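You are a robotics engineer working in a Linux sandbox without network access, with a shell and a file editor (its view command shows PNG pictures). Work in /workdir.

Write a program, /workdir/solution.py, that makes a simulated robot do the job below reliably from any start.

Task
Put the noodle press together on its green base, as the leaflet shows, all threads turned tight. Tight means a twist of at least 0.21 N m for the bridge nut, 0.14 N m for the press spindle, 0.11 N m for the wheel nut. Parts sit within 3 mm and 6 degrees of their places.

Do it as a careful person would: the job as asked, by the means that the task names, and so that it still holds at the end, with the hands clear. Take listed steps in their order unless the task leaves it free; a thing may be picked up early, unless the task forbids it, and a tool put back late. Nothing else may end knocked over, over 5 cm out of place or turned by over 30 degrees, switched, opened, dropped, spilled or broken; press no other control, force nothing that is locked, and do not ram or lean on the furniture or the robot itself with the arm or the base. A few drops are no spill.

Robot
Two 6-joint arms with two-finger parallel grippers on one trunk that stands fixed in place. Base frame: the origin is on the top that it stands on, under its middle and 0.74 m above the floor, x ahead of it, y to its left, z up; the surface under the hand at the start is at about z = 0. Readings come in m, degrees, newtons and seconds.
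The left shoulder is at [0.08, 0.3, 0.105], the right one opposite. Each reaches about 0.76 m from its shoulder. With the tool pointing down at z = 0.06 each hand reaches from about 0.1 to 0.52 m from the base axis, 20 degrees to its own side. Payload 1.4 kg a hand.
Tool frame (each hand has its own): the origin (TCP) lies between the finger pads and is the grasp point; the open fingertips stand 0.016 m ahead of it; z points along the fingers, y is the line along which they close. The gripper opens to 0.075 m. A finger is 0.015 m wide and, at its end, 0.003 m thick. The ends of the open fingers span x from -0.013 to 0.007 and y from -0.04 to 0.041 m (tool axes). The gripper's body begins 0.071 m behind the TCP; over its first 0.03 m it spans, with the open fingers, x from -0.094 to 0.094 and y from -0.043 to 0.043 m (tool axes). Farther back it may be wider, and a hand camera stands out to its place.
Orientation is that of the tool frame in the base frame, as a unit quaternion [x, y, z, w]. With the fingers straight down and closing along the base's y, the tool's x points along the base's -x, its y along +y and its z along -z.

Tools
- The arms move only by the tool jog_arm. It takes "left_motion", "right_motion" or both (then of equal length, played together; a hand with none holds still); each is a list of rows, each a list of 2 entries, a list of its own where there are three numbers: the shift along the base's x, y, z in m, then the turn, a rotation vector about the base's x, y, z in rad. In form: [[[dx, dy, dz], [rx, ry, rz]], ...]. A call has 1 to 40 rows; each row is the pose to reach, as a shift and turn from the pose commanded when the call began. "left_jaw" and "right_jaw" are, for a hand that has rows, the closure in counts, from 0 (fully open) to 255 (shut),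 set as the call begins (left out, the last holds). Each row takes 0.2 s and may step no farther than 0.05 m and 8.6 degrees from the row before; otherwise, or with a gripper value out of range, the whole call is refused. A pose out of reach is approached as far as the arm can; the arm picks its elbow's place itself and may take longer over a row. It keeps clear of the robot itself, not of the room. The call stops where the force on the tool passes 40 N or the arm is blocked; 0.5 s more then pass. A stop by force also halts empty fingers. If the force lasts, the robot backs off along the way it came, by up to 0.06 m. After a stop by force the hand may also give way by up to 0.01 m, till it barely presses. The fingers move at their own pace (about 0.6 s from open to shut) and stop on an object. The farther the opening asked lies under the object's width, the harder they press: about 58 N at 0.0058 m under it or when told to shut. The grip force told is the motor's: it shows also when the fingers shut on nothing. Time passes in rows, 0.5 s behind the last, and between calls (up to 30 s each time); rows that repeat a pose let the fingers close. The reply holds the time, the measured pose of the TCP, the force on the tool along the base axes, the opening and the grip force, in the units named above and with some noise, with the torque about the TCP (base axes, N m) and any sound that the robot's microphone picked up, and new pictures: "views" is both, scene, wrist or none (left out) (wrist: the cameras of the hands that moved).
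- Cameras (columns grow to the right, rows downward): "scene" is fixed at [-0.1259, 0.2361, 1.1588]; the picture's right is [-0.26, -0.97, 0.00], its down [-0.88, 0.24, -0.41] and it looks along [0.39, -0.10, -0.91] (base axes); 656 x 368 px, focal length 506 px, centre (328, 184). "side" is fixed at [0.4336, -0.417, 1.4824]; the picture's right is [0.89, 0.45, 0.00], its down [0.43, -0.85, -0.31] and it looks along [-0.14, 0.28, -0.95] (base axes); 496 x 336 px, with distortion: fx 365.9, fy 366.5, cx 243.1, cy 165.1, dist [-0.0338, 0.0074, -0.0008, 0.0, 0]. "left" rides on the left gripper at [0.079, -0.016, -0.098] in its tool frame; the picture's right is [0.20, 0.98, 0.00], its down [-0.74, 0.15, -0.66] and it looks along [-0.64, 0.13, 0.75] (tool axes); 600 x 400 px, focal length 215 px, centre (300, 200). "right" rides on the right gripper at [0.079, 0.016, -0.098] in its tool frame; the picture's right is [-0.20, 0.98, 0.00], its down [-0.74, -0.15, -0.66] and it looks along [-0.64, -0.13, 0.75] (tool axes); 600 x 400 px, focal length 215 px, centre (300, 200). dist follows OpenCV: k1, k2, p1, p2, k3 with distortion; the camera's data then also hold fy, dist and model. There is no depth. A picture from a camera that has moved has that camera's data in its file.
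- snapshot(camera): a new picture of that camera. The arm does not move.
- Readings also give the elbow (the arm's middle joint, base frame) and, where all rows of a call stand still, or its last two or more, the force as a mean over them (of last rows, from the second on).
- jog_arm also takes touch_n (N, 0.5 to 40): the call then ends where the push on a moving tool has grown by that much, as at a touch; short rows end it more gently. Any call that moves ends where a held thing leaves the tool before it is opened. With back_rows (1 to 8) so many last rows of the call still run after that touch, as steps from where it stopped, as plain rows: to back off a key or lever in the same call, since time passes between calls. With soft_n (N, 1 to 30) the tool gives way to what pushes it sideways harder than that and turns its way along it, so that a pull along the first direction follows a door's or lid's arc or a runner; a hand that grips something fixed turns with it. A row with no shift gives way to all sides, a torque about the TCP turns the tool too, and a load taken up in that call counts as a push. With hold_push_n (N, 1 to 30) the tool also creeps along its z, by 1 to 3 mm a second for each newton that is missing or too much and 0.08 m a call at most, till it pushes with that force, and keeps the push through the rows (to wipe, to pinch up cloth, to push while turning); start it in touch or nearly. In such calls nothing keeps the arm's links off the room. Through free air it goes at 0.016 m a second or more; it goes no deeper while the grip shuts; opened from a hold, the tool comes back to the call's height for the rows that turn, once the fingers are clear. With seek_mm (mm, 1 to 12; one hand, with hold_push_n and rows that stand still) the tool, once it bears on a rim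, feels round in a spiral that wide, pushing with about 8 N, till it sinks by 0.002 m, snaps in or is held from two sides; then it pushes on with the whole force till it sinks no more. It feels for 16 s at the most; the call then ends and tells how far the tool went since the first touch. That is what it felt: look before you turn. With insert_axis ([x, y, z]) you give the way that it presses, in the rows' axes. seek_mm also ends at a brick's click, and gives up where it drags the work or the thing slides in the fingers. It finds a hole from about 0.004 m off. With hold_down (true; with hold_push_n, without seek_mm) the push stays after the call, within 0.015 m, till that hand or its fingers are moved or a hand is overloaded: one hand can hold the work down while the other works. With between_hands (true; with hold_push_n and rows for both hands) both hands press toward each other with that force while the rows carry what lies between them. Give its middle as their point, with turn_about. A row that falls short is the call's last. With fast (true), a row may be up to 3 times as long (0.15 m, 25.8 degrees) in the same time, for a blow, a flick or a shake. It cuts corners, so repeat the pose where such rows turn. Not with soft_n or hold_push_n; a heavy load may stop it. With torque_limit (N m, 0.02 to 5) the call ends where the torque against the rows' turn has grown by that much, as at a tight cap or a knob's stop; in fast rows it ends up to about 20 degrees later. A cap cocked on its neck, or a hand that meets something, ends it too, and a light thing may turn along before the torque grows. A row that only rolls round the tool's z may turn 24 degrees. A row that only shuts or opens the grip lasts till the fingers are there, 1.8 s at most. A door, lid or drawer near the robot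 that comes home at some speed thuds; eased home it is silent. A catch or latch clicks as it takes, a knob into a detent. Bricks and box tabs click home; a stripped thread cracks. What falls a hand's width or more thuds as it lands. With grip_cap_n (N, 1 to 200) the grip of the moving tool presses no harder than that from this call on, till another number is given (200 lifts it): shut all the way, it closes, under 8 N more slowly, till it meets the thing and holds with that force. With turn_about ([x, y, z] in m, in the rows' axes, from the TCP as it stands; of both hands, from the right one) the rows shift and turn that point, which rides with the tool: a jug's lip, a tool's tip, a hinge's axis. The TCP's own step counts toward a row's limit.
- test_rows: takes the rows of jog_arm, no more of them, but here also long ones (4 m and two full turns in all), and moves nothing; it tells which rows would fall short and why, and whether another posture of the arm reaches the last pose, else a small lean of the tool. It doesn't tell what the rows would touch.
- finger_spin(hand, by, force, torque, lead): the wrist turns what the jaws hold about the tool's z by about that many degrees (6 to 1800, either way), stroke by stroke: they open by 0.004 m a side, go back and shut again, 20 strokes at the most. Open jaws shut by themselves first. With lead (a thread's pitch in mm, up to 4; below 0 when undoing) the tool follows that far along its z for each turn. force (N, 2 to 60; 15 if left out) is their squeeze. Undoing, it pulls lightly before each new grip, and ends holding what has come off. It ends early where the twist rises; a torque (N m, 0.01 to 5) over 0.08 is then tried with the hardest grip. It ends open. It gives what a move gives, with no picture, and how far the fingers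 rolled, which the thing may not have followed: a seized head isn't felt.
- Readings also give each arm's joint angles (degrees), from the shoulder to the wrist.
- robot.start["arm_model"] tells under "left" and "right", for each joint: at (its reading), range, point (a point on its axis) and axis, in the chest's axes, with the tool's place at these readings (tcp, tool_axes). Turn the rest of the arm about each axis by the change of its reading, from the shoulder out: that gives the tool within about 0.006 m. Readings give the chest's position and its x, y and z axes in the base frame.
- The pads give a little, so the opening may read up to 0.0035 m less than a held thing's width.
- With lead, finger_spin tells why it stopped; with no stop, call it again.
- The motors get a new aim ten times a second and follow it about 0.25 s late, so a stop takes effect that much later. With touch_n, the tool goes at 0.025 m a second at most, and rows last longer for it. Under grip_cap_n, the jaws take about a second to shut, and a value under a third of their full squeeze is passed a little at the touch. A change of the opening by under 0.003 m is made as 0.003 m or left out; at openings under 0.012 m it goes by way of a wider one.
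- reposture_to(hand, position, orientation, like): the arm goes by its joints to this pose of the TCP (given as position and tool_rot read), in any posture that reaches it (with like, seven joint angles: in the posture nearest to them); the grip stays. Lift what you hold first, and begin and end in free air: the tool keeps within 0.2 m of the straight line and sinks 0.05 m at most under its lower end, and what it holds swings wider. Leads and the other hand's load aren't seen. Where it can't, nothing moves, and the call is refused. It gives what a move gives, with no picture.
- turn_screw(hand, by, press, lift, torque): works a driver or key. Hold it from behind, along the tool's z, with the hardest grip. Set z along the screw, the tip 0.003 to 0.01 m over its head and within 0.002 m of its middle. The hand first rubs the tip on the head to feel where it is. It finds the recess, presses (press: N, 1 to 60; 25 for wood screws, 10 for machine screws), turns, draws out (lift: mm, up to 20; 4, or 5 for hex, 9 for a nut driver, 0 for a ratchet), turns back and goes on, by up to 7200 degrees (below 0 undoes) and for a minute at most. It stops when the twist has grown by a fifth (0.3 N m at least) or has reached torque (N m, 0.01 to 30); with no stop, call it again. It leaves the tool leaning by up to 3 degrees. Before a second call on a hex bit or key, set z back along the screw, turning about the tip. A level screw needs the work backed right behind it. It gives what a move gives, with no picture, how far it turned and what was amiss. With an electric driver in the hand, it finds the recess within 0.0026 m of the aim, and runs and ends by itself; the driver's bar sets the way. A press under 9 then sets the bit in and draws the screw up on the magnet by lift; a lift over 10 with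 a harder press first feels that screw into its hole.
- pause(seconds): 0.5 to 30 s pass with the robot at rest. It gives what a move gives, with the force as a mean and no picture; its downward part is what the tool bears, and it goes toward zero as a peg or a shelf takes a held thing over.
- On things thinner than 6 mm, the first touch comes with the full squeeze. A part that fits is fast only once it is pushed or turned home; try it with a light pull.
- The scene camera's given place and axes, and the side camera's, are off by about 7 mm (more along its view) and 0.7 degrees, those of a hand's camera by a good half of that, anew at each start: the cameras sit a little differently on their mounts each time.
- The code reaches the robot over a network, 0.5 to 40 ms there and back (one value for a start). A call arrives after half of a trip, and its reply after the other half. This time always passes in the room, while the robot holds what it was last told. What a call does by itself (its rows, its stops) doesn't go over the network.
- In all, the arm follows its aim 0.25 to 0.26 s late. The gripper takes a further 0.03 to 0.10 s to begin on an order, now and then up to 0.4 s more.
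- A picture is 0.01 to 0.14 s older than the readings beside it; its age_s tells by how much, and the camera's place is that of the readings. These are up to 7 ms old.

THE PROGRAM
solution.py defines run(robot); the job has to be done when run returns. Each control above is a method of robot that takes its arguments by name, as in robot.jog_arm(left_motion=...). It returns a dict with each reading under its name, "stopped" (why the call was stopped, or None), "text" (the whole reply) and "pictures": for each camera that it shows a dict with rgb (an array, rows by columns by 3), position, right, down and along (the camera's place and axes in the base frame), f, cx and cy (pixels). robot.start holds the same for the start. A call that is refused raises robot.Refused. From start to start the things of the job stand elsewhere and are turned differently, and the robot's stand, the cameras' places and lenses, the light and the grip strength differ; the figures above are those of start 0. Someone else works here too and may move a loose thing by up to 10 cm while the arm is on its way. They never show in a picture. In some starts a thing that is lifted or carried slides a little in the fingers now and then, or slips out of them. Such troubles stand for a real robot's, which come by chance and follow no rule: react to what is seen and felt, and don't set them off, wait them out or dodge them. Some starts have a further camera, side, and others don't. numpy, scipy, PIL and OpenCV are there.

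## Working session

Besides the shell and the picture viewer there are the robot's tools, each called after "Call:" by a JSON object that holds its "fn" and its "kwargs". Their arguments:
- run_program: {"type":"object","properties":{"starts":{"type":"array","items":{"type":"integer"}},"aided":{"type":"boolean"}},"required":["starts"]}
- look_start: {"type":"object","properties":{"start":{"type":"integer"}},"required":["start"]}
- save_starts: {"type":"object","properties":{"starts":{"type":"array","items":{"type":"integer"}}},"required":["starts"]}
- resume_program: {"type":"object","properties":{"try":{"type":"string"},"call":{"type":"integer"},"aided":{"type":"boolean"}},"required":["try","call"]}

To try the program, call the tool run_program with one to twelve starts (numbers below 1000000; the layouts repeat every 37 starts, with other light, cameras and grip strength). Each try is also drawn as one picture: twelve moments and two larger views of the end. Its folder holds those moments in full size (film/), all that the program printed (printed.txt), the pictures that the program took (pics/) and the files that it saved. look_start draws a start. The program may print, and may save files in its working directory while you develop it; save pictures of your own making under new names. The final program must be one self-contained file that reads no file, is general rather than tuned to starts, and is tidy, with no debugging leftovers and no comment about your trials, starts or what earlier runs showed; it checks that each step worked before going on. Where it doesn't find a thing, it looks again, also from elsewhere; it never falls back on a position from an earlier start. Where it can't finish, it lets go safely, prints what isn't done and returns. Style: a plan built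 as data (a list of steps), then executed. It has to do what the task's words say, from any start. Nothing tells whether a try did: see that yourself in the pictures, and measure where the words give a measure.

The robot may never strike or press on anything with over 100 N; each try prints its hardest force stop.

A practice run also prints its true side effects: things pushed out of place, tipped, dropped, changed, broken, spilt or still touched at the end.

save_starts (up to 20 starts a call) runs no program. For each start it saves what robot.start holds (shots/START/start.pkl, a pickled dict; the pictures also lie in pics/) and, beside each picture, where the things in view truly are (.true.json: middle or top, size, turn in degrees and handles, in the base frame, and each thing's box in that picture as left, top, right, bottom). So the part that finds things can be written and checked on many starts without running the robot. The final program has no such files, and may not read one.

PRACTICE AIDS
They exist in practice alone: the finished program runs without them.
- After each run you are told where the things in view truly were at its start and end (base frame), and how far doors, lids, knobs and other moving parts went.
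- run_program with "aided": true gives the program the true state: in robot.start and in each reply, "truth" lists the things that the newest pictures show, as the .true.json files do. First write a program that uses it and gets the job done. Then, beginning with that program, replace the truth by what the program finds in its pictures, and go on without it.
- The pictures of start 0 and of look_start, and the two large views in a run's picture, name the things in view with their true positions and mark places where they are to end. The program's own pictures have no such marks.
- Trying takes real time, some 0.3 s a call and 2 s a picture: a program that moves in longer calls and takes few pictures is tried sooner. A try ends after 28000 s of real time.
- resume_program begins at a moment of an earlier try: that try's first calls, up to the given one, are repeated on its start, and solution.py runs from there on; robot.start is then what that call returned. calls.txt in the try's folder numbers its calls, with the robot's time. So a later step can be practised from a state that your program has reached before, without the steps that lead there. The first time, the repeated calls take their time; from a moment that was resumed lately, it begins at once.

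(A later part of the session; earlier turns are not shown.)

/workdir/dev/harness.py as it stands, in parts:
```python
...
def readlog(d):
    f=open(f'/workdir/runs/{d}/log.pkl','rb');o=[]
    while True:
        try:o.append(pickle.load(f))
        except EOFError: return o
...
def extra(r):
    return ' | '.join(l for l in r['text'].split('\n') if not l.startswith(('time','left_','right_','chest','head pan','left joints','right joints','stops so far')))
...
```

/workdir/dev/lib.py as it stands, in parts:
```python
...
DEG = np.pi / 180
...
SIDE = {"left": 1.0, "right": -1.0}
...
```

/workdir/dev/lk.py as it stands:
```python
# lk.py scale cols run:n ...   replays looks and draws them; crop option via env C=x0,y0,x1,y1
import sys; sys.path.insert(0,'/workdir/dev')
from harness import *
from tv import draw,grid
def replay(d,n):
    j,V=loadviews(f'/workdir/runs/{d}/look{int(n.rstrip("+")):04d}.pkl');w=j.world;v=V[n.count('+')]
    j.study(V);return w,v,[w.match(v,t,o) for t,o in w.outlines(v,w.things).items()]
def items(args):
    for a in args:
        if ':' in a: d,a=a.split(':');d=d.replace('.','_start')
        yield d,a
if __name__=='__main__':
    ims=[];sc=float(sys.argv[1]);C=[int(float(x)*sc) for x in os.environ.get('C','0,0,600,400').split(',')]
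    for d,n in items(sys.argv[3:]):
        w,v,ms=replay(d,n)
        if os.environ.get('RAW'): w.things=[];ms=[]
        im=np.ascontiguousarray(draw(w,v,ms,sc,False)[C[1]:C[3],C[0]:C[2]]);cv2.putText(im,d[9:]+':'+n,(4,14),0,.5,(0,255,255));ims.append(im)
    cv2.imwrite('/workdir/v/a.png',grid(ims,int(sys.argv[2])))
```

```bash
cd /workdir/dev; export OMP_NUM_THREADS=1; cat > t162.py <<'E'
from harness import *
L=readlog('056_start162')
for n,name,k,r in L:
    if 497<=n<=556 and name=='jog_arm':
        m=k.get('right_motion')
        print(n,m and (np.round(m[-1][0],4)*1000).tolist(),m and len(m),r.get('right_position'),r.get('right_joint angles'),r.get('right_force'),r['right_gripper_width'],extra(r)[:40])
E
python t162.py | cut -c1-220;  python lk.py 1 2 056.162:502 056.162:502+ 056.162:512 056.162:512+ 056.162:521 056.162:521+
```

```text
497 [0, 0, 0] 1 [0.4908, -0.1827, 0.0733] [16.3, 9.3, 0.0, 118.5, 3.0, 94.0, 4.4] [0.0, -0.7, -0.4] 0.0269 
498 [-134.8, 269.7, 191.1] 22 [0.3867, 0.1071, 0.2809] [41.2, 42.8, 0.0, 20.5, 75.6, 45.7, -52.2] [-0.7, 0.3, -2.6] 0.0269 
499 None None [0.3864, 0.1069, 0.2764] [41.2, 42.8, 0.0, 21.2, 75.6, 45.7, -52.2] [-2.7, -2.3, -4.8] 0.0269 
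500 [0, 0, 0] 1 [0.3863, 0.1069, 0.2764] [41.2, 42.8, 0.0, 21.2, 75.6, 45.7, -52.2] [-4.0, -2.0, -5.8] 0.0269 
501 [-31.8, -20.5, -27.799999999999997] 7 [0.3293, 0.0649, 0.2405] [41.9, 32.0, 0.0, 43.1, 81.0, 45.4, -51.7] [4.4, 2.4, 1.9] 0.0269 
502 [0, 0, 0] 1 [0.3287, 0.0653, 0.2457] [41.9, 31.5, 0.0, 42.8, 80.8, 45.5, -51.8] [1.5, 0.8, 1.2] 0.0269 
503 [25.8, 21.2, 6.1000000000000005] 5 [0.3445, 0.0771, 0.239] [41.7, 29.7, 0.0, 49.0, 71.4, 45.6, -50.7] [-3.4, -3.4, -0.8] 0.0269 
504 [10.6, 9.1, 6.6] 4 [0.3445, 0.0777, 0.2393] [41.8, 29.9, 0.0, 48.7, 71.4, 45.7, -50.1] [-5.5, -6.3, -3.9] 0.0269 
505 [10.7, 8.4, 6.3] 4 [0.346, 0.0771, 0.2392] [41.6, 29.5, 0.0, 49.4, 70.7, 45.8, -50.0] [-7.4, -7.5, -2.9] 0.0269 
506 [9.2, 9.0, 6.4] 4 [0.3454, 0.0784, 0.239] [41.8, 29.6, 0.0, 49.4, 70.6, 45.8, -50.0] [-7.8, -10.0, -1.8] 0.0269 
507 [9.799999999999999, 7.8, 6.6] 4 [0.3462, 0.0785, 0.2396] [41.7, 29.8, 0.0, 49.0, 70.7, 45.6, -50.1] [-3.7, -8.4, 3.2] 0.0269 
508 [7.0, 5.8999999999999995, -5.1000000000000005] 4 [0.3474, 0.0797, 0.2389] [41.5, 31.0, 0.0, 47.5, 71.6, 44.7, -50.0] [-10.8, -12.7, 0.1] 0.0269 
509 [6.4, 4.8999999999999995, -4.6] 4 [0.348, 0.0853, 0.2395] [41.6, 32.7, 0.0, 45.0, 72.3, 43.7, -49.6] [-8.8, -12.4, 1.3] 0.0269 
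510 [6.2, 0.8, -5.4] 4 [0.348, 0.0906, 0.2388] [41.5, 34.0, 0.0, 43.7, 72.3, 41.7, -49.6] [-10.6, -10.6, 2.7] 0.0268 
511 [6.5, -3.4, -5.1000000000000005] 4 [0.3483, 0.0916, 0.2378] [41.2, 34.5, 0.0, 43.7, 72.1, 40.3, -49.8] [-10.7, -11.2, 3.0] 0.0268 
512 [0, 0, 0] 1 [0.3484, 0.0917, 0.2379] [41.2, 34.5, 0.0, 43.7, 72.1, 40.3, -49.8] [-11.8, -11.3, 3.5] 0.0268 
515 [-24.0, 5.0, 18.4] 4 [0.3899, 0.1307, 0.2686] [41.2, 35.0, 0.0, 43.6, 54.2, 39.6, -50.5] [-1.0, -0.8, -1.5] 0.0268 
516 None None [0.3918, 0.1324, 0.2702] [41.2, 35.0, 0.0, 43.6, 53.3, 39.6, -50.6] [-0.5, -0.5, -2.3] 0.0268 
517 [11.4, 1.0, 28.2] 6 [0.409, 0.1341, 0.2982] [45.9, 38.8, 0.0, 27.5, 60.4, 61.9, -43.1] [-2.8, -3.0, -3.8] 0.0268 
518 None None [0.4085, 0.135, 0.2988] [46.1, 39.1, 0.0, 26.7, 60.8, 62.5, -42.9] [-0.6, 0.0, -1.1] 0.0268 
519 [0, 0, 0] 1 [0.4084, 0.135, 0.2988] [46.1, 39.1, 0.0, 26.7, 60.8, 62.5, -42.9] [-0.4, 0.3, -1.0] 0.0268 
520 [-51.5, -34.3, -46.5] 8 [0.3579, 0.0991, 0.2527] [46.4, 38.1, 0.0, 29.8, 75.9, 61.0, -33.6] [2.0, 2.6, 2.3] 0.0268 
521 [0, 0, 0] 1 [0.3577, 0.0993, 0.251] [46.4, 38.1, 0.0, 30.0, 75.8, 61.0, -33.6] [1.9, 1.4, 1.2] 0.0268 
522 [0.1, 2.2, -4.7] 4 [0.3583, 0.101, 0.2494] [46.5, 36.4, 0.0, 34.0, 72.9, 60.8, -34.0] [-2.9, -3.3, -3.3] 0.0268 
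523 [-0.1, 0.0, -2.8] 1 [0.3584, 0.102, 0.248] [46.5, 36.0, 0.0, 35.2, 71.9, 60.5, -34.1] [-3.0, -3.3, -3.7] 0.0268 
524 [-0.3, -1.1, -1.5] 1 [0.3575, 0.104, 0.2478] [46.7, 36.3, 0.0, 34.8, 72.0, 60.6, -33.9] [2.7, 2.2, 0.8] 0.0268 
525 [0.7, -3.1, -1.3] 1 [0.3588, 0.1039, 0.2462] [46.5, 36.0, 0.0, 35.8, 71.2, 60.2, -34.0] [1.7, 2.3, 1.4] 0.0268 
526 [-0.5, -3.1, 0.2] 1 [0.3573, 0.102, 0.2482] [46.6, 36.0, 0.0, 34.9, 72.3, 60.7, -34.0] [-1.2, -0.8, -2.7] 0.0268 
527 [0.7, -0.7, -12.0] 5 [0.3586, 0.1044, 0.2431] [46.5, 33.0, 0.0, 42.1, 66.7, 60.1, -34.1] [0.5, 2.7, 2.2] 0.0268 
528 [-0.4, -3.1, -6.8] 5 [0.3579, 0.1045, 0.2429] [46.5, 30.2, 0.0, 47.7, 62.5, 59.7, -34.3] [2.8, 4.8, 4.7] 0.0268 
529 [-0.1, -3.6, -6.2] 4 [0.3577, 0.1038, 0.2423] [46.3, 28.3, 0.0, 51.4, 59.7, 59.1, -34.6] [2.8, 4.2, 5.2] 0.0267 
530 [-0.1, -3.5, -5.4] 4 [0.3576, 0.1035, 0.2415] [46.1, 26.9, 0.0, 54.5, 57.1, 58.4, -35.0] [1.4, 4.1, 3.5] 0.0267 
531 [0, 0, 0] 1 [0.3576, 0.1035, 0.2414] [46.1, 26.9, 0.0, 54.5, 57.1, 58.4, -35.0] [0.3, 4.3, 4.4] 0.0267 
532 [0.2, 12.5, 23.5] 4 [0.356, 0.104, 0.2382] [46.1, 27.0, 0.0, 54.8, 57.2, 57.8, -35.2] [-1.3, 1.5, -1.4] 0.0267 
533 [-6.3, -12.0, -13.2] 10 [0.3702, 0.1203, 0.2352] [47.4, 47.3, 0.0, 17.2, 78.7, 62.0, -34.5] [-0.9, 2.0, -1.5] 0.0268 
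534 [-19.099999999999998, -27.2, -7.2] 6 [0.3642, 0.114, 0.2195] [47.9, 42.1, 0.0, 29.7, 74.4, 63.4, -34.8] [3.8, 9.0, -3.2] 0.0267 right hand out of reach, approached as f
535 [-13.0, -20.7, 8.5] 7 [0.3652, 0.1153, 0.2302] [47.9, 41.0, 0.0, 29.9, 73.2, 63.5, -34.9] [3.7, 10.9, -2.2] 0.0267 right hand out of reach, approached as f
536 [0.0, 0.0, 0.0] 1 [0.3634, 0.1206, 0.2179] [47.4, 35.9, 0.0, 43.3, 63.4, 60.3, -33.5] [-0.9, 5.3, 7.4] 0.0267 the right tool went since the first touc
537 [-0.4, 3.9, 5.8] 4 [0.3636, 0.1211, 0.2178] [47.5, 37.9, 0.0, 39.5, 66.2, 60.5, -33.4] [-0.8, 3.5, 4.7] 0.0267 
538 [-0.7, 3.9, 5.8] 4 [0.3641, 0.1221, 0.2182] [47.8, 40.4, 0.0, 34.6, 69.4, 61.4, -33.0] [-0.2, 3.1, 4.8] 0.0267 
539 [-0.0, 3.6, 5.8999999999999995] 5 [0.3653, 0.1238, 0.2196] [47.9, 44.0, 0.0, 27.2, 73.7, 61.8, -32.9] [-1.7, 1.6, 2.4] 0.0267 
540 [0, 0, 0] 1 [0.3653, 0.1239, 0.2197] [47.9, 44.2, 0.0, 26.9, 73.9, 61.8, -32.9] [-0.1, 2.1, 2.3] 0.0267 
541 [0.0, 0.1, 0.1] 1 [0.3655, 0.1242, 0.22] [47.9, 44.6, 0.0, 26.1, 74.3, 61.8, -32.9] [0.0, 3.1, 2.5] 0.0267 
542 [-5.5, -19.900000000000002, 13.6] 5 [0.359, 0.1168, 0.2249] [47.8, 39.5, 0.0, 34.2, 71.2, 61.3, -33.9] [3.3, 9.7, 6.8] 0.0267 
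543 [-1.1, -14.6, 13.6] 5 [0.3584, 0.1154, 0.2261] [47.4, 39.2, 0.0, 34.5, 71.4, 60.0, -35.8] [0.2, 12.9, -3.1] 0.0267 
544 [-0.8, -13.799999999999999, 13.6] 5 [0.3585, 0.1121, 0.23] [47.0, 39.3, 0.0, 33.3, 72.8, 58.9, -37.2] [3.4, 19.3, -0.9] 0.0267 
545 [-1.8, -12.5, 12.1] 7 [0.3581, 0.1105, 0.2306] [46.8, 39.1, 0.0, 33.5, 73.0, 58.6, -37.4] [1.5, 15.2, -3.3] 0.0267 right hand out of reach, approached as f
546 [-0.4, -10.5, 13.6] 5 [0.3576, 0.105, 0.2349] [46.4, 37.6, 0.0, 35.2, 72.7, 58.5, -37.4] [2.1, 16.5, -3.2] 0.0267 right hand out of reach, approached as f
547 [-0.1, -6.7, 13.700000000000001] 6 [0.3566, 0.099, 0.2402] [46.0, 36.0, 0.0, 36.6, 72.8, 58.5, -37.9] [4.1, 16.5, -1.3] 0.0267 right hand out of reach, approached as f
548 [0.5, -2.5, 13.799999999999999] 7 [0.3565, 0.0962, 0.2435] [45.8, 35.8, 0.0, 36.1, 73.5, 58.5, -38.1] [3.8, 17.3, -1.2] 0.0267 right hand out of reach, approached as f
549 [0.5, -0.6, 13.700000000000001] 8 [0.3566, 0.0477, 0.2401] [43.0, 33.8, 0.0, 36.4, 82.4, 62.8, -37.3] [3.0, 2.1, 1.5] 0.0267 right hand out of reach, approached as f
550 [-7.1000000000000005, 26.9, 3.0] 10 [0.3574, 0.0468, 0.2408] [43.2, 33.7, 0.0, 36.2, 82.3, 64.0, -36.8] [-0.2, 1.2, -1.5] 0.0267 right hand out of reach, approached as f
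551 [-0.0, 0.1, -9.9] 5 [0.3439, 0.0356, 0.2323] [43.4, 30.5, 0.0, 42.7, 82.2, 64.1, -36.6] [0.9, 0.6, 2.0] 0.0267 
552 [-0.0, 0.1, -9.9] 5 [0.343, 0.0357, 0.232] [43.5, 27.6, 0.0, 47.8, 78.4, 64.1, -36.5] [0.5, 0.6, 5.4] 0.0267 
553 [-0.0, 0.1, -9.9] 5 [0.3424, 0.0356, 0.2316] [43.4, 25.0, 0.0, 52.4, 74.9, 64.0, -36.5] [1.5, -0.4, 7.8] 0.0267 
554 [-15.100000000000001, -11.799999999999999, 20.5] 4 [0.3346, 0.0302, 0.2329] [43.5, 24.6, 0.0, 52.2, 77.0, 63.8, -36.2] [0.4, 0.5, -0.7] 0.0267 
555 [0.0, 0.0, 0.0] 1 [0.3307, 0.0295, 0.2329] [43.8, 24.6, 0.0, 52.0, 77.9, 63.6, -36.3] [-0.3, 1.0, -0.8] 0.0437 heard: thud
556 [26.8, 17.6, 7.8] 6 [0.3579, 0.0467, 0.2393] [43.2, 33.7, 0.0, 36.6, 82.1, 64.3, -36.5] [3.5, 2.3, 2.5] 0.0437 
```

View /workdir/v/a.png

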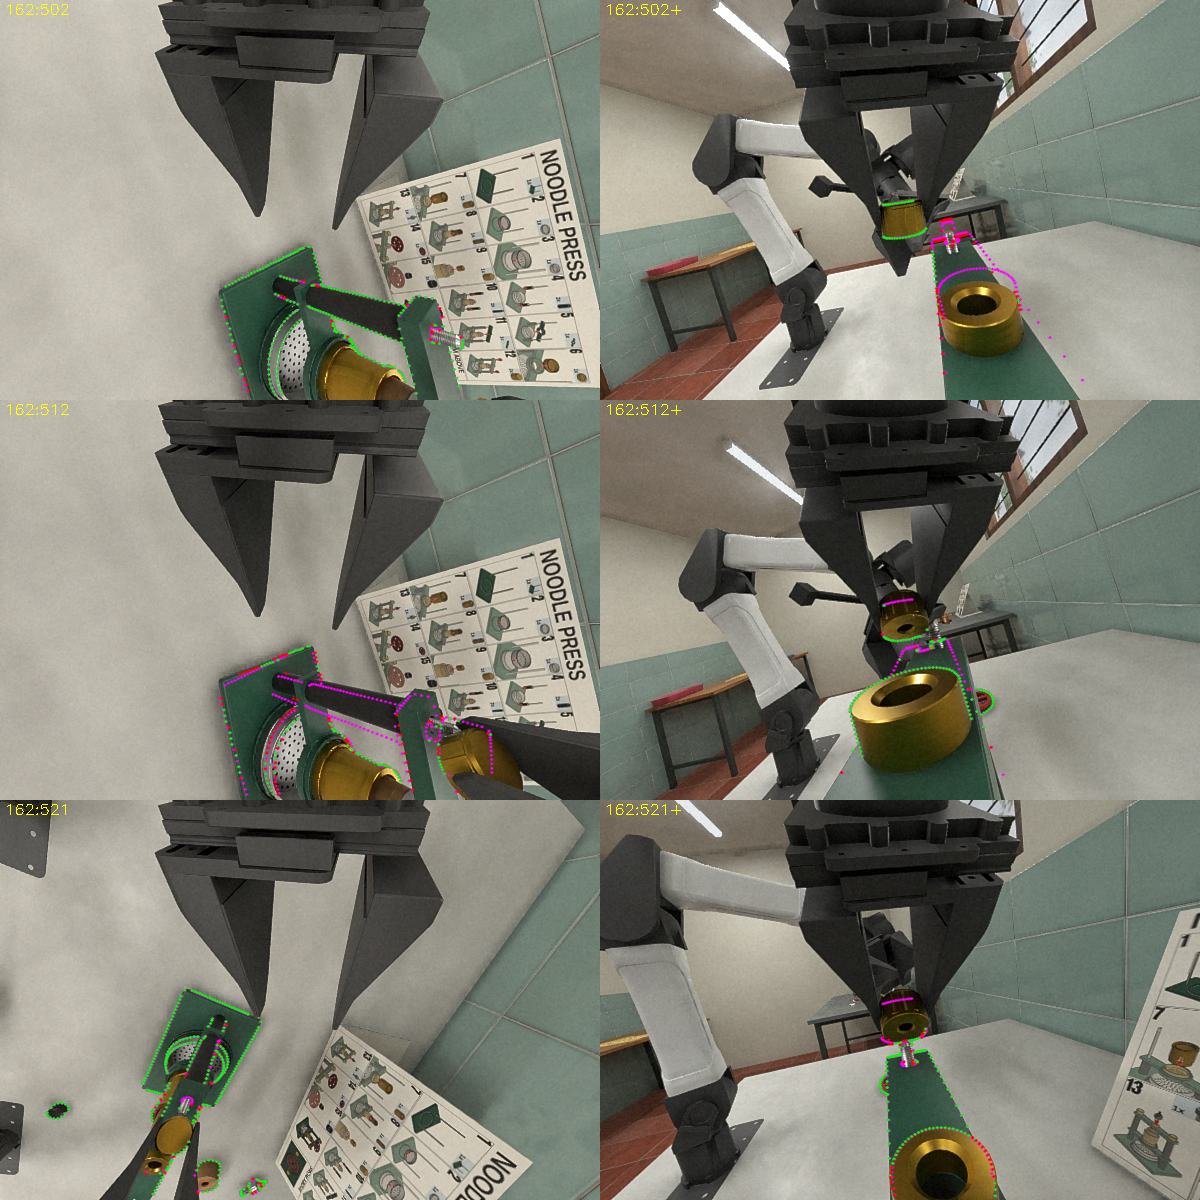

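```bash
cd /workdir/dev; export OMP_NUM_THREADS=1; cat > cmd.py <<'E'
from harness import *
from scipy.spatial.transform import Rotation as R
import sys
def track(d):
    C={}
    for n,name,k,r in readlog(d):
        if name!='jog_arm': continue
        for h in SIDE:
            P=np.array(r[h+'_position']);Q=R.from_quat(r[h+'_tool_rot']);m=k.get(h+'_motion')
            if h not in C or (m and (r['stopped'] or 'out of reach' in r['text'] or 'hold_push_n' in k)): C[h]=P,Q;tag='RESET'
            elif m: C[h]=C[h][0]+m[-1][0],R.from_rotvec(m[-1][1])*C[h][1];tag=''
            if m: yield n,h,(C[h][0]-P)*1000,(C[h][1]*Q.inv()).as_rotvec()/DEG,r,len(m),tag,np.array(m[-1][0])*1000
if __name__=='__main__':
    a,b=int(sys.argv[2]),int(sys.argv[3])
    for n,h,dp,dr,r,l,tag,m in track(sys.argv[1]):
        if a<=n<=b and h.startswith(sys.argv[4]): print(n,h[0],l,m.round(),dp.round(),dr.round(1),r[h+'_joint angles'],r[h+'_force'],tag)
E
python cmd.py 056_start162 478 522 r
```

```text
482 r 1 [0 0 0] [-1.  1. -5.] [1.1 0.6 1.1] [8.0, -15.5, 0.0, 130.2, 43.3, 36.9, 63.2] [-0.7, -0.2, -0.3] 
485 r 1 [0. 0. 0.] [-1.  1. -5.] [0.8 0.5 1.2] [8.0, -15.5, 0.0, 130.3, 43.2, 36.8, 63.5] [0.4, -0.3, 0.5] 
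486 r 31 [228. -68. -88.] [-4.  0. -7.] [-0.7  1.2 -0.1] [16.1, 9.5, 0.0, 115.9, 4.1, 93.5, 4.8] [-0.6, -0.3, 0.3] 
487 r 1 [0 0 0] [-4.  0. -7.] [-0.7  1.3  0. ] [16.1, 9.5, 0.0, 115.9, 4.1, 93.5, 4.8] [-0.2, -1.0, 0.0] 
488 r 5 [ -2.  -1. -37.] [-2. -0. -7.] [-0.6  1.3 -0.1] [16.3, 12.2, 0.0, 122.3, -5.5, 93.9, 4.3] [-0.9, -0.5, 1.0] 
489 r 1 [0 0 0] [-2. -0. -7.] [-0.6  1.3 -0.1] [16.3, 12.2, 0.0, 122.3, -5.5, 93.9, 4.3] [0.2, 0.2, 0.3] 
490 r 4 [  1.  -1. -16.] [-1.  1. -7.] [-0.5  1.2  0.1] [16.1, 13.9, 0.0, 124.1, -9.1, 93.8, 4.1] [-0.3, 0.4, 1.4] 
491 r 1 [ 2.  1. -0.] [ 1.  1. -4.] [-0.3  0.8 -0. ] [16.2, 14.5, 0.0, 124.2, -9.3, 93.8, 4.2] [-1.3, -0.8, 1.5] 
492 r 1 [2. 0. 3.] [-1.  0. -6.] [-0.4  1.1 -0.1] [16.1, 14.4, 0.0, 123.3, -9.2, 93.6, 4.2] [0.4, 1.3, 0.7] 
493 r 1 [-2. -1. -2.] [-2. -0. -6.] [-0.5  1.2 -0.2] [16.2, 14.5, 0.0, 123.8, -9.6, 93.8, 4.2] [-0.1, -0.1, 0.1] 
494 r 1 [-1. -1.  0.] [-3. -1. -6.] [-0.5  1.3 -0.1] [16.1, 14.5, 0.0, 123.8, -9.6, 93.8, 4.2] [1.2, 0.7, 0.5] 
495 r 1 [0. 0. 0.] [-2. -1. -5.] [-0.4  1.  -0.1] [16.2, 14.5, 0.0, 123.8, -9.2, 93.9, 4.3] [-0.8, 0.0, 0.1] 
496 r 6 [-1. -0. 49.] [ 3. -0.  4.] [-0.  -0.3 -0.2] [16.3, 9.3, 0.0, 118.5, 3.0, 94.0, 4.4] [1.4, 0.9, -1.6] 
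497 r 1 [0 0 0] [ 3. -0.  4.] [-0.  -0.2 -0.2] [16.3, 9.3, 0.0, 118.5, 3.0, 94.0, 4.4] [0.0, -0.7, -0.4] 
498 r 22 [-135.  270.  191.] [-27. -20. -13.] [-6.1  6.   0.6] [41.2, 42.8, 0.0, 20.5, 75.6, 45.7, -52.2] [-0.7, 0.3, -2.6] 
500 r 1 [0 0 0] [-27. -20.  -8.] [-5.5  5.3  0.6] [41.2, 42.8, 0.0, 21.2, 75.6, 45.7, -52.2] [-4.0, -2.0, -5.8] 
501 r 7 [-32. -21. -28.] [-2.  1. -0.] [-0.1 -0.9  0.3] [41.9, 32.0, 0.0, 43.1, 81.0, 45.4, -51.7] [4.4, 2.4, 1.9] 
502 r 1 [0 0 0] [-1.  1. -5.] [-0.6 -0.3  0.3] [41.9, 31.5, 0.0, 42.8, 80.8, 45.5, -51.8] [1.5, 0.8, 1.2] 
503 r 5 [26. 21.  6.] [ 9. 10.  7.] [ 2.5 -4.2  0.4] [41.7, 29.7, 0.0, 49.0, 71.4, 45.6, -50.7] [-3.4, -3.4, -0.8] 
504 r 4 [11.  9.  7.] [19. 19. 14.] [ 5.1 -7.7  0.7] [41.8, 29.9, 0.0, 48.7, 71.4, 45.7, -50.1] [-5.5, -6.3, -3.9] 
505 r 4 [11.  8.  6.] [29. 28. 20.] [  7.6 -10.9   1.4] [41.6, 29.5, 0.0, 49.4, 70.7, 45.8, -50.0] [-7.4, -7.5, -2.9] 
506 r 4 [9. 9. 6.] [38. 36. 27.] [ 10.1 -14.1   1.9] [41.8, 29.6, 0.0, 49.4, 70.6, 45.8, -50.0] [-7.8, -10.0, -1.8] 
507 r 4 [10.  8.  7.] [47. 43. 33.] [ 12.2 -17.1   2.2] [41.7, 29.8, 0.0, 49.0, 70.7, 45.6, -50.1] [-3.7, -8.4, 3.2] 
508 r 4 [ 7.  6. -5.] [53. 48. 28.] [ 12.1 -18.1   2. ] [41.5, 31.0, 0.0, 47.5, 71.6, 44.7, -50.0] [-10.8, -12.7, 0.1] 
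509 r 4 [ 6.  5. -5.] [59. 47. 23.] [ 11.6 -18.9   1.4] [41.6, 32.7, 0.0, 45.0, 72.3, 43.7, -49.6] [-8.8, -12.4, 1.3] 
510 r 4 [ 6.  1. -5.] [65. 43. 18.] [ 10.5 -20.    0.2] [41.5, 34.0, 0.0, 43.7, 72.3, 41.7, -49.6] [-10.6, -10.6, 2.7] 
511 r 4 [ 7. -3. -5.] [71. 38. 14.] [  9.8 -21.   -0.5] [41.2, 34.5, 0.0, 43.7, 72.1, 40.3, -49.8] [-10.7, -11.2, 3.0] 
512 r 1 [0 0 0] [71. 38. 14.] [  9.7 -20.8  -0.5] [41.2, 34.5, 0.0, 43.7, 72.1, 40.3, -49.8] [-11.8, -11.3, 3.5] 
515 r 4 [-24.   5.  18.] [6. 4. 2.] [ 1.  -3.3 -0.5] [41.2, 35.0, 0.0, 43.6, 54.2, 39.6, -50.5] [-1.0, -0.8, -1.5] 
517 r 6 [11.  1. 28.] [-2.  2.  0.] [-0.5 -0.7 -0.8] [45.9, 38.8, 0.0, 27.5, 60.4, 61.9, -43.1] [-2.8, -3.0, -3.8] 
519 r 1 [0 0 0] [-1.  1. -0.] [-0.5 -0.6 -0.4] [46.1, 39.1, 0.0, 26.7, 60.8, 62.5, -42.9] [-0.4, 0.3, -1.0] 
520 r 8 [-51. -34. -47.] [-2.  3. -1.] [-0.4 -0.3  0.3] [46.4, 38.1, 0.0, 29.8, 75.9, 61.0, -33.6] [2.0, 2.6, 2.3] 
521 r 1 [0 0 0] [-2.  2.  1.] [-0.2 -0.5  0.3] [46.4, 38.1, 0.0, 30.0, 75.8, 61.0, -33.6] [1.9, 1.4, 1.2] 
522 r 4 [ 0.  2. -5.] [-3.  3. -2.] [-0.4 -0.2  0.4] [46.5, 36.4, 0.0, 34.0, 72.9, 60.8, -34.0] [-2.9, -3.3, -3.3] 
```

```bash
cd /workdir; ls; cat solution.py | head -20; diff -r src src_056 && echo same; du -sh runs; df -h . | tail -1
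```

```text
cache
dev
pics
runs
shots
solution.py
src
src_047
src_050
src_056
start0
tab.py
v
import sys; sys.path.insert(0,'/workdir/dev')
from exp import *
run = whole
same
5.2G	runs
/dev/vda        252G  7.0G   75G   9% /
```

```bash
cd /workdir; cat src/50_motion*
```

```text
# ---------------------------------------------------------------- free space and ways through it

class Trouble(Exception):
    """Something did not go as planned."""


class BadGrip(Trouble):
    """The thing has to be held differently."""


class NoWay(Trouble):
    """An arm is hemmed in."""


AMPLE = 0.04
RANDOM = np.random.default_rng(0)


@lru_cache(None)
def body_balls(kind):
    """Points all through a thing, as balls without size."""
    points = []
    for piece in SHAPES[kind]:
        if piece.half:
            section = list(product(*(np.linspace(-half, half, int(half / 0.008) + 2) for half in piece.half)))
        else:
            section = [radius * np.array([np.cos(angle), np.sin(angle)]) for radius in np.arange(piece.radius, 0, -0.018)
                       for angle in np.linspace(0, 2 * np.pi, int(radius / 0.003) + 5, endpoint=False)]
        heights = np.linspace(piece.low, piece.high, int((piece.high - piece.low) / 0.02) + 2)
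        points += [(*spot, height, 0) for spot in section for height in heights]
    return np.array(points)


def gaps_between(balls, others):
    """Distances between the surfaces of each ball and each other ball."""
    first, second = balls[..., :3], np.swapaxes(others[..., :3], -1, -2)
    square = (first**2).sum(-1, keepdims=True) - 2 * first @ second + (second**2).sum(-2, keepdims=True)
    return np.sqrt(np.maximum(square, 0)) - balls[..., 3:] - others[..., None, :, 3]


class Space:
    """The room that one arm has, with its jaws at some opening and perhaps a load (kind, pose in the tool)."""

    def __init__(self, world, hand, opening, load=None, without=(), other_q=None):
        self.hand, self.error, other = hand, world.belief["arm", hand], OTHER[hand]
        self.carried = hand_balls(hand, opening)
        self.fingers = slice(len(self.carried) - 2 * len(FINGER_BALLS), len(self.carried))
        if load:
            self.carried = np.vstack([self.carried, place_balls(load[1], body_balls(load[0]))])
        things = [(thing.kind, world.pose(thing)) for thing in world.things if thing.holder != hand and thing not in without]
        self.obstacles = [(SHAPES[kind], inverse(pose)) for kind, pose in things]
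        self.bounds = np.float32([place_balls(pose, np.r_[bounding_ball(kind)][None])[0] for kind, pose in things])
        links = true_links(other, world.stances[other].q if other_q is None else other_q, world.belief["arm", other])
        moving = np.concatenate([arm_balls(links), place_balls(links[-1], HAND_HULL)], -2).reshape(-1, 4)
        self.robot = np.float32(np.vstack([MAST_BALLS, foot_balls(hand), foot_balls(other), moving]))

    def joints(self, poses):
        return true_joints(self.hand, poses, self.error)

    def room(self, q):
        """For rows of joint angles, the least distance to anything (AMPLE at most)."""
        if len(q) > 400:
            return np.concatenate([self.room(q[i:i + 400]) for i in range(0, len(q), 400)])
        links = true_links(self.hand, q, self.error)
        arm, carried = np.float32(arm_balls(links)), np.float32(place_balls(links[-1], self.carried))
        balls = np.concatenate([carried, arm[:, 3:]], 1).reshape(-1, 4)
        gaps = np.minimum(balls[:, 2] - balls[:, 3], gaps_between(balls, self.robot).min(-1))
        for (pieces, into), near in zip(self.obstacles, gaps_between(self.bounds, balls) < AMPLE):
            if near.any():
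                local = carry(into, balls[near, :3])
                gaps[near] = np.min([gaps[near]] + [piece_distance(piece, local) - balls[near, 3] for piece in pieces], 0)
        gaps = gaps.reshape(len(q), len(self.carried) + arm.shape[1] - 3) - 3 * MM
        gaps[:, self.fingers] += 7 * MM
        own = gaps_between(carried[:, ::2], arm[:, :11]).min((1, 2))
        wrist_out = carry(inverse(links[0]), links[4][:, None, :3, 3])[:, 0, 0] - 0.05
        return np.min([gaps.min(1), own, wrist_out], 0).clip(None, AMPLE)

    def ease(self, poses):
        """For tool poses: 1 where they are comfortable, 0 or less where they can't be taken."""
        q = self.joints(poses.reshape(-1, 4, 4))
        ease = np.minimum((joint_leeway(q) - 2.5 * DEG) / (6 * DEG), ramp(q[:, 2], 27 * DEG, 50 * DEG))
        ease[ease > 0] = np.minimum(ease[ease > 0], (self.room(q[ease > 0]) - 2 * MM) / (4 * MM))
        return ease.reshape(poses.shape[:-2])

    def way(self, start, goal):
        """Postures between which the arm can move straight in its joints."""
        ends = np.array([start, goal])
        rooms = self.room(ends)
        for margin, tries in ((0.025, 120), (0.014, 400), (0.007, 1200)):

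            def reach(first, last):
                q = np.linspace(first, last, int(joint_travel(last - first) / margin) + 2)
                wanted = np.minimum(margin, (rooms - 1.5 * MM + 0.15 * joint_travel(q[:, None] - ends)).min(1))
                for i in range(0, len(q), 16):
                    blocked = np.flatnonzero(self.room(q[i:i + 16]) < wanted[i:i + 16])
                    if len(blocked):
                        return q[max(i + blocked[0] - 2, 0)]
                return last

            way = connect(start, goal, reach, tries)
            if way:
                return shorten(way, reach)
        raise NoWay("there is no free way for the arm")


def joint_travel(change):
    """About how far any point of the arm moves for a change of its joints."""
    return length(change * [0.5, 0.5, 0.45, 0.27, 0.2, 0.14])


def connect(start, goal, reach, tries):
    """Grows a tree of postures from either end till they meet."""
    if reach(start, goal) is goal:
        return [start, goal]
    trees = [[start]], [[goal]]

    def grow(tree, target):
        branch = tree[joint_travel(np.array([branch[-1] for branch in tree]) - target).argmin()]
        end = reach(branch[-1], target)
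        if joint_travel(end - branch[-1]) > 0:
            tree.append(branch + [end])
        return end

    for attempt in range(tries):
        own, other = trees[attempt % 2], trees[1 - attempt % 2]
        upward = np.array([0, -0.5, -0.3, 0, 0, 0]) + RANDOM.normal(size=6) * [0.4, 0.3, 0.3, 0.4, 0.4, 0.6]
        target = own[RANDOM.integers(len(own))][-1] + RANDOM.uniform(0.1, 1) * upward
        end = grow(own, np.clip(target, JOINT_LOW + 4 * DEG, JOINT_HIGH - 4 * DEG))
        if own[-1][-1] is end and grow(other, end) is end:
            return trees[0][-1] + trees[1][-1][-2::-1]
    return None


def shorten(way, reach):
    for _ in range(2 if len(way) > 2 else 0):
        rest = [q for first, last in zip(way, way[1:]) for q in np.linspace(first, last, 4)[1:]]
        way = way[:1]
        while rest:
            farthest = next((i for i in range(len(rest) - 1, 0, -1) if reach(way[-1], rest[i]) is rest[i]), 0)
            way, rest = way + [rest[farthest]], rest[farthest + 1:]
    return way


# ---------------------------------------------------------------- moving an arm

def paced(hand, q, speed):
    """Rows along a finely given path that start and end gently."""
    poses = tool_pose(hand, q)
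    steps = step_between(poses[:-1], poses[1:])
    rows = np.max([length(steps[:, :3]) / 0.045, length(steps[:, 3:]) / (8 * DEG),
                   np.abs(np.diff(q, axis=0)).max(1) / (12 * DEG)], 0) / speed
    done = np.r_[0, np.cumsum(rows + 1e-9)]
    shares = np.r_[0.3, 0.7, np.ones(int(done[-1])), 0.6, 0.25] if done[-1] > 0.4 else np.ones(1)
    return np.array([np.interp(np.cumsum(shares) / shares.sum() * done[-1], done, joint) for joint in q.T]).T


class Arm:
    """Moves one arm in true coordinates.  Its aim is the posture it would have if nothing held it back."""

    def __init__(self, robot, world, hand):
        self.robot, self.world, self.hand = robot, world, hand
        self.aim, self.reply, self.held, self.hold = self.q, robot.start, None, None

    @property
    def q(self):
        return self.world.stances[self.hand].q

    @property
    def opening(self):
        return self.world.stances[self.hand].opening

    @property
    def pose(self):
        return self.world.tool(self.hand)

    @property
    def aimed_pose(self):
        return self.world.arm_at(self.hand, self.aim + self.world.belief[self.world.stances[self.hand]])[0]

    def joints(self, poses):
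        belief = self.world.belief
        return true_joints(self.hand, poses, belief["arm", self.hand]) - belief[self.world.stances[self.hand]]

    def space(self, without=()):
        load = self.held and (self.held.kind, self.world.local(self.held))
        return Space(self.world, self.hand, self.opening, load, without)

    def strain(self, q, push):
        """How far beyond each posture the soft joints must aim for the tool to push down with that force."""
        return -push * tool_slopes(self.hand, q)[:, 2] / JOINT_STIFFNESS

    def follow(self, q, pressing=False, push=0.0, opening=None, **options):
        """Runs through postures, one a row; tells whether it came to their end."""
        if opening is not None:
            options[self.hand + "_jaw"] = int(np.clip(round(255 * (1 - opening / FULL_OPENING)), 0, 255))
        q = q + self.strain(q, push) if push else q
        while len(q):
            rows = step_between(tool_pose(self.hand, self.aim), tool_pose(self.hand, q[:40]))
            count = np.r_[length(rows[:, 3:]) > 140 * DEG, True].argmax()
            options[self.hand + "_motion"] = rows[:count].reshape(-1, 2, 3).tolist()
            self.reply = self.robot.jog_arm(**options)
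            self.world.note(self.reply)
            whole = not self.reply["stopped"] and "out of reach" not in self.reply["text"]
            self.aim, q = q[count - 1] if whole and (pressing or count < len(q)) else self.q, q[count:]
            self.check_hold(self.reply)
            if not whole:
                return False
        return True

    def check_hold(self, reply):
        if self.held and (self.opening < 0.25 * self.hold.width or "left the tool" in reply["text"]):
            self.world.lose(self.held)
            self.held, self.aim = None, self.q
            raise Trouble("it slipped out of the fingers")

    def glide(self, pose, speed=0.6, **options):
        """Moves the tool in a straight line."""
        start = self.aimed_pose
        q = self.joints(nudged(start, np.linspace(0, 1, 30)[:, None] * step_between(start, pose)))
        return self.follow(paced(self.hand, q, speed), **options)

    def nudge(self, step):
        """Shifts and turns the aim of a tool that may be touching something."""
        return self.glide(nudged(self.aimed_pose, step), 0.35, pressing=True)

    def ease_off(self):
        """Takes back a push of unknown size and direction."""
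        start, slopes = self.pose[2, 3], tool_slopes(self.hand, self.q)
        for _ in range(8):
            force = self.read("force") * [1, 1, self.pose[2, 3] < start + 0.002]
            force = np.r_[force[:2] * (length(force[:2]) > 3), force[2] * (force[2] > 2)]
            if not force.any():
                return
            give = 0.28 * slopes / JOINT_STIFFNESS @ slopes.T @ force
            self.glide(shift(*unit(give) * np.clip(length(give), 0.0025, 0.007)) @ self.pose)

    def travel(self, goal, **options):
        """Moves to a posture round whatever is in the way."""
        way = self.space().way(self.aim, goal)
        rows = [paced(self.hand, np.linspace(first, last, 40), 0.8 if self.held else 1.0) for first, last in zip(way, way[1:])]
        if not self.follow(np.vstack(rows), **options):
            raise Trouble("the arm was stopped on its way")

    def settle(self, pose, within=0.7 * MM, tries=4):
        """Makes up for the joints' friction till the tool is at the pose or lands on something; tells how far off it stays."""
        for _ in range(tries):
            miss = step_between(self.pose, pose)
            arrived = length(miss[:3] * [1, 1, 0.6]) < within and length(miss[3:]) < max(0.7 * DEG, 5 * within)
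            if arrived or (miss[2] < -0.005 and self.read("force")[2] > 8):
                break
            self.glide(pose)
        return length((self.pose - pose)[:3, 3])

    def stay(self, rows=1, **options):
        return self.follow(np.tile(self.aim, (rows, 1)), **{"pressing": True, **options})

    def relax(self, push=0.0):
        """Takes the aim back to where the arm is, but for a downward push."""
        self.follow(paced(self.hand, np.linspace(self.aim, self.q, 8), 0.9), push=push, pressing=True)

    def grasp(self):
        """Shuts the jaws; tells whether they meet what the hold expects."""
        self.stay(opening=0, grip_cap_n=200)
        return max(self.hold.width - 0.005, 0.3 * self.hold.width) < self.opening < self.hold.width + 0.003

    def attach(self, thing, spin):
        """From now on the grasped thing rides with the tool; its frame is spun so that it matches the hold."""
        thing.anchor = thing.anchor @ spin
        self.world.hand_over(thing, self.hand, spread_of(0.1, 0.1))
        self.world.loosen(thing, spread_of([0.4, 3, 0.4], [2, 0.7, 2]), np.zeros(3))
        self.world.pinch(thing, self.hold.pinched)
        self.held = thing

    def release(self):
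        """Stops pressing, then opens the jaws."""
        self.relax()
        if self.held:
            self.world.hand_over(self.held, None, spread_of(1, 1))
        self.held = None
        self.stay(opening=self.hold.opening, pressing=False)

    def read(self, name):
        return np.array(self.reply[f"{self.hand}_{name}"])
```

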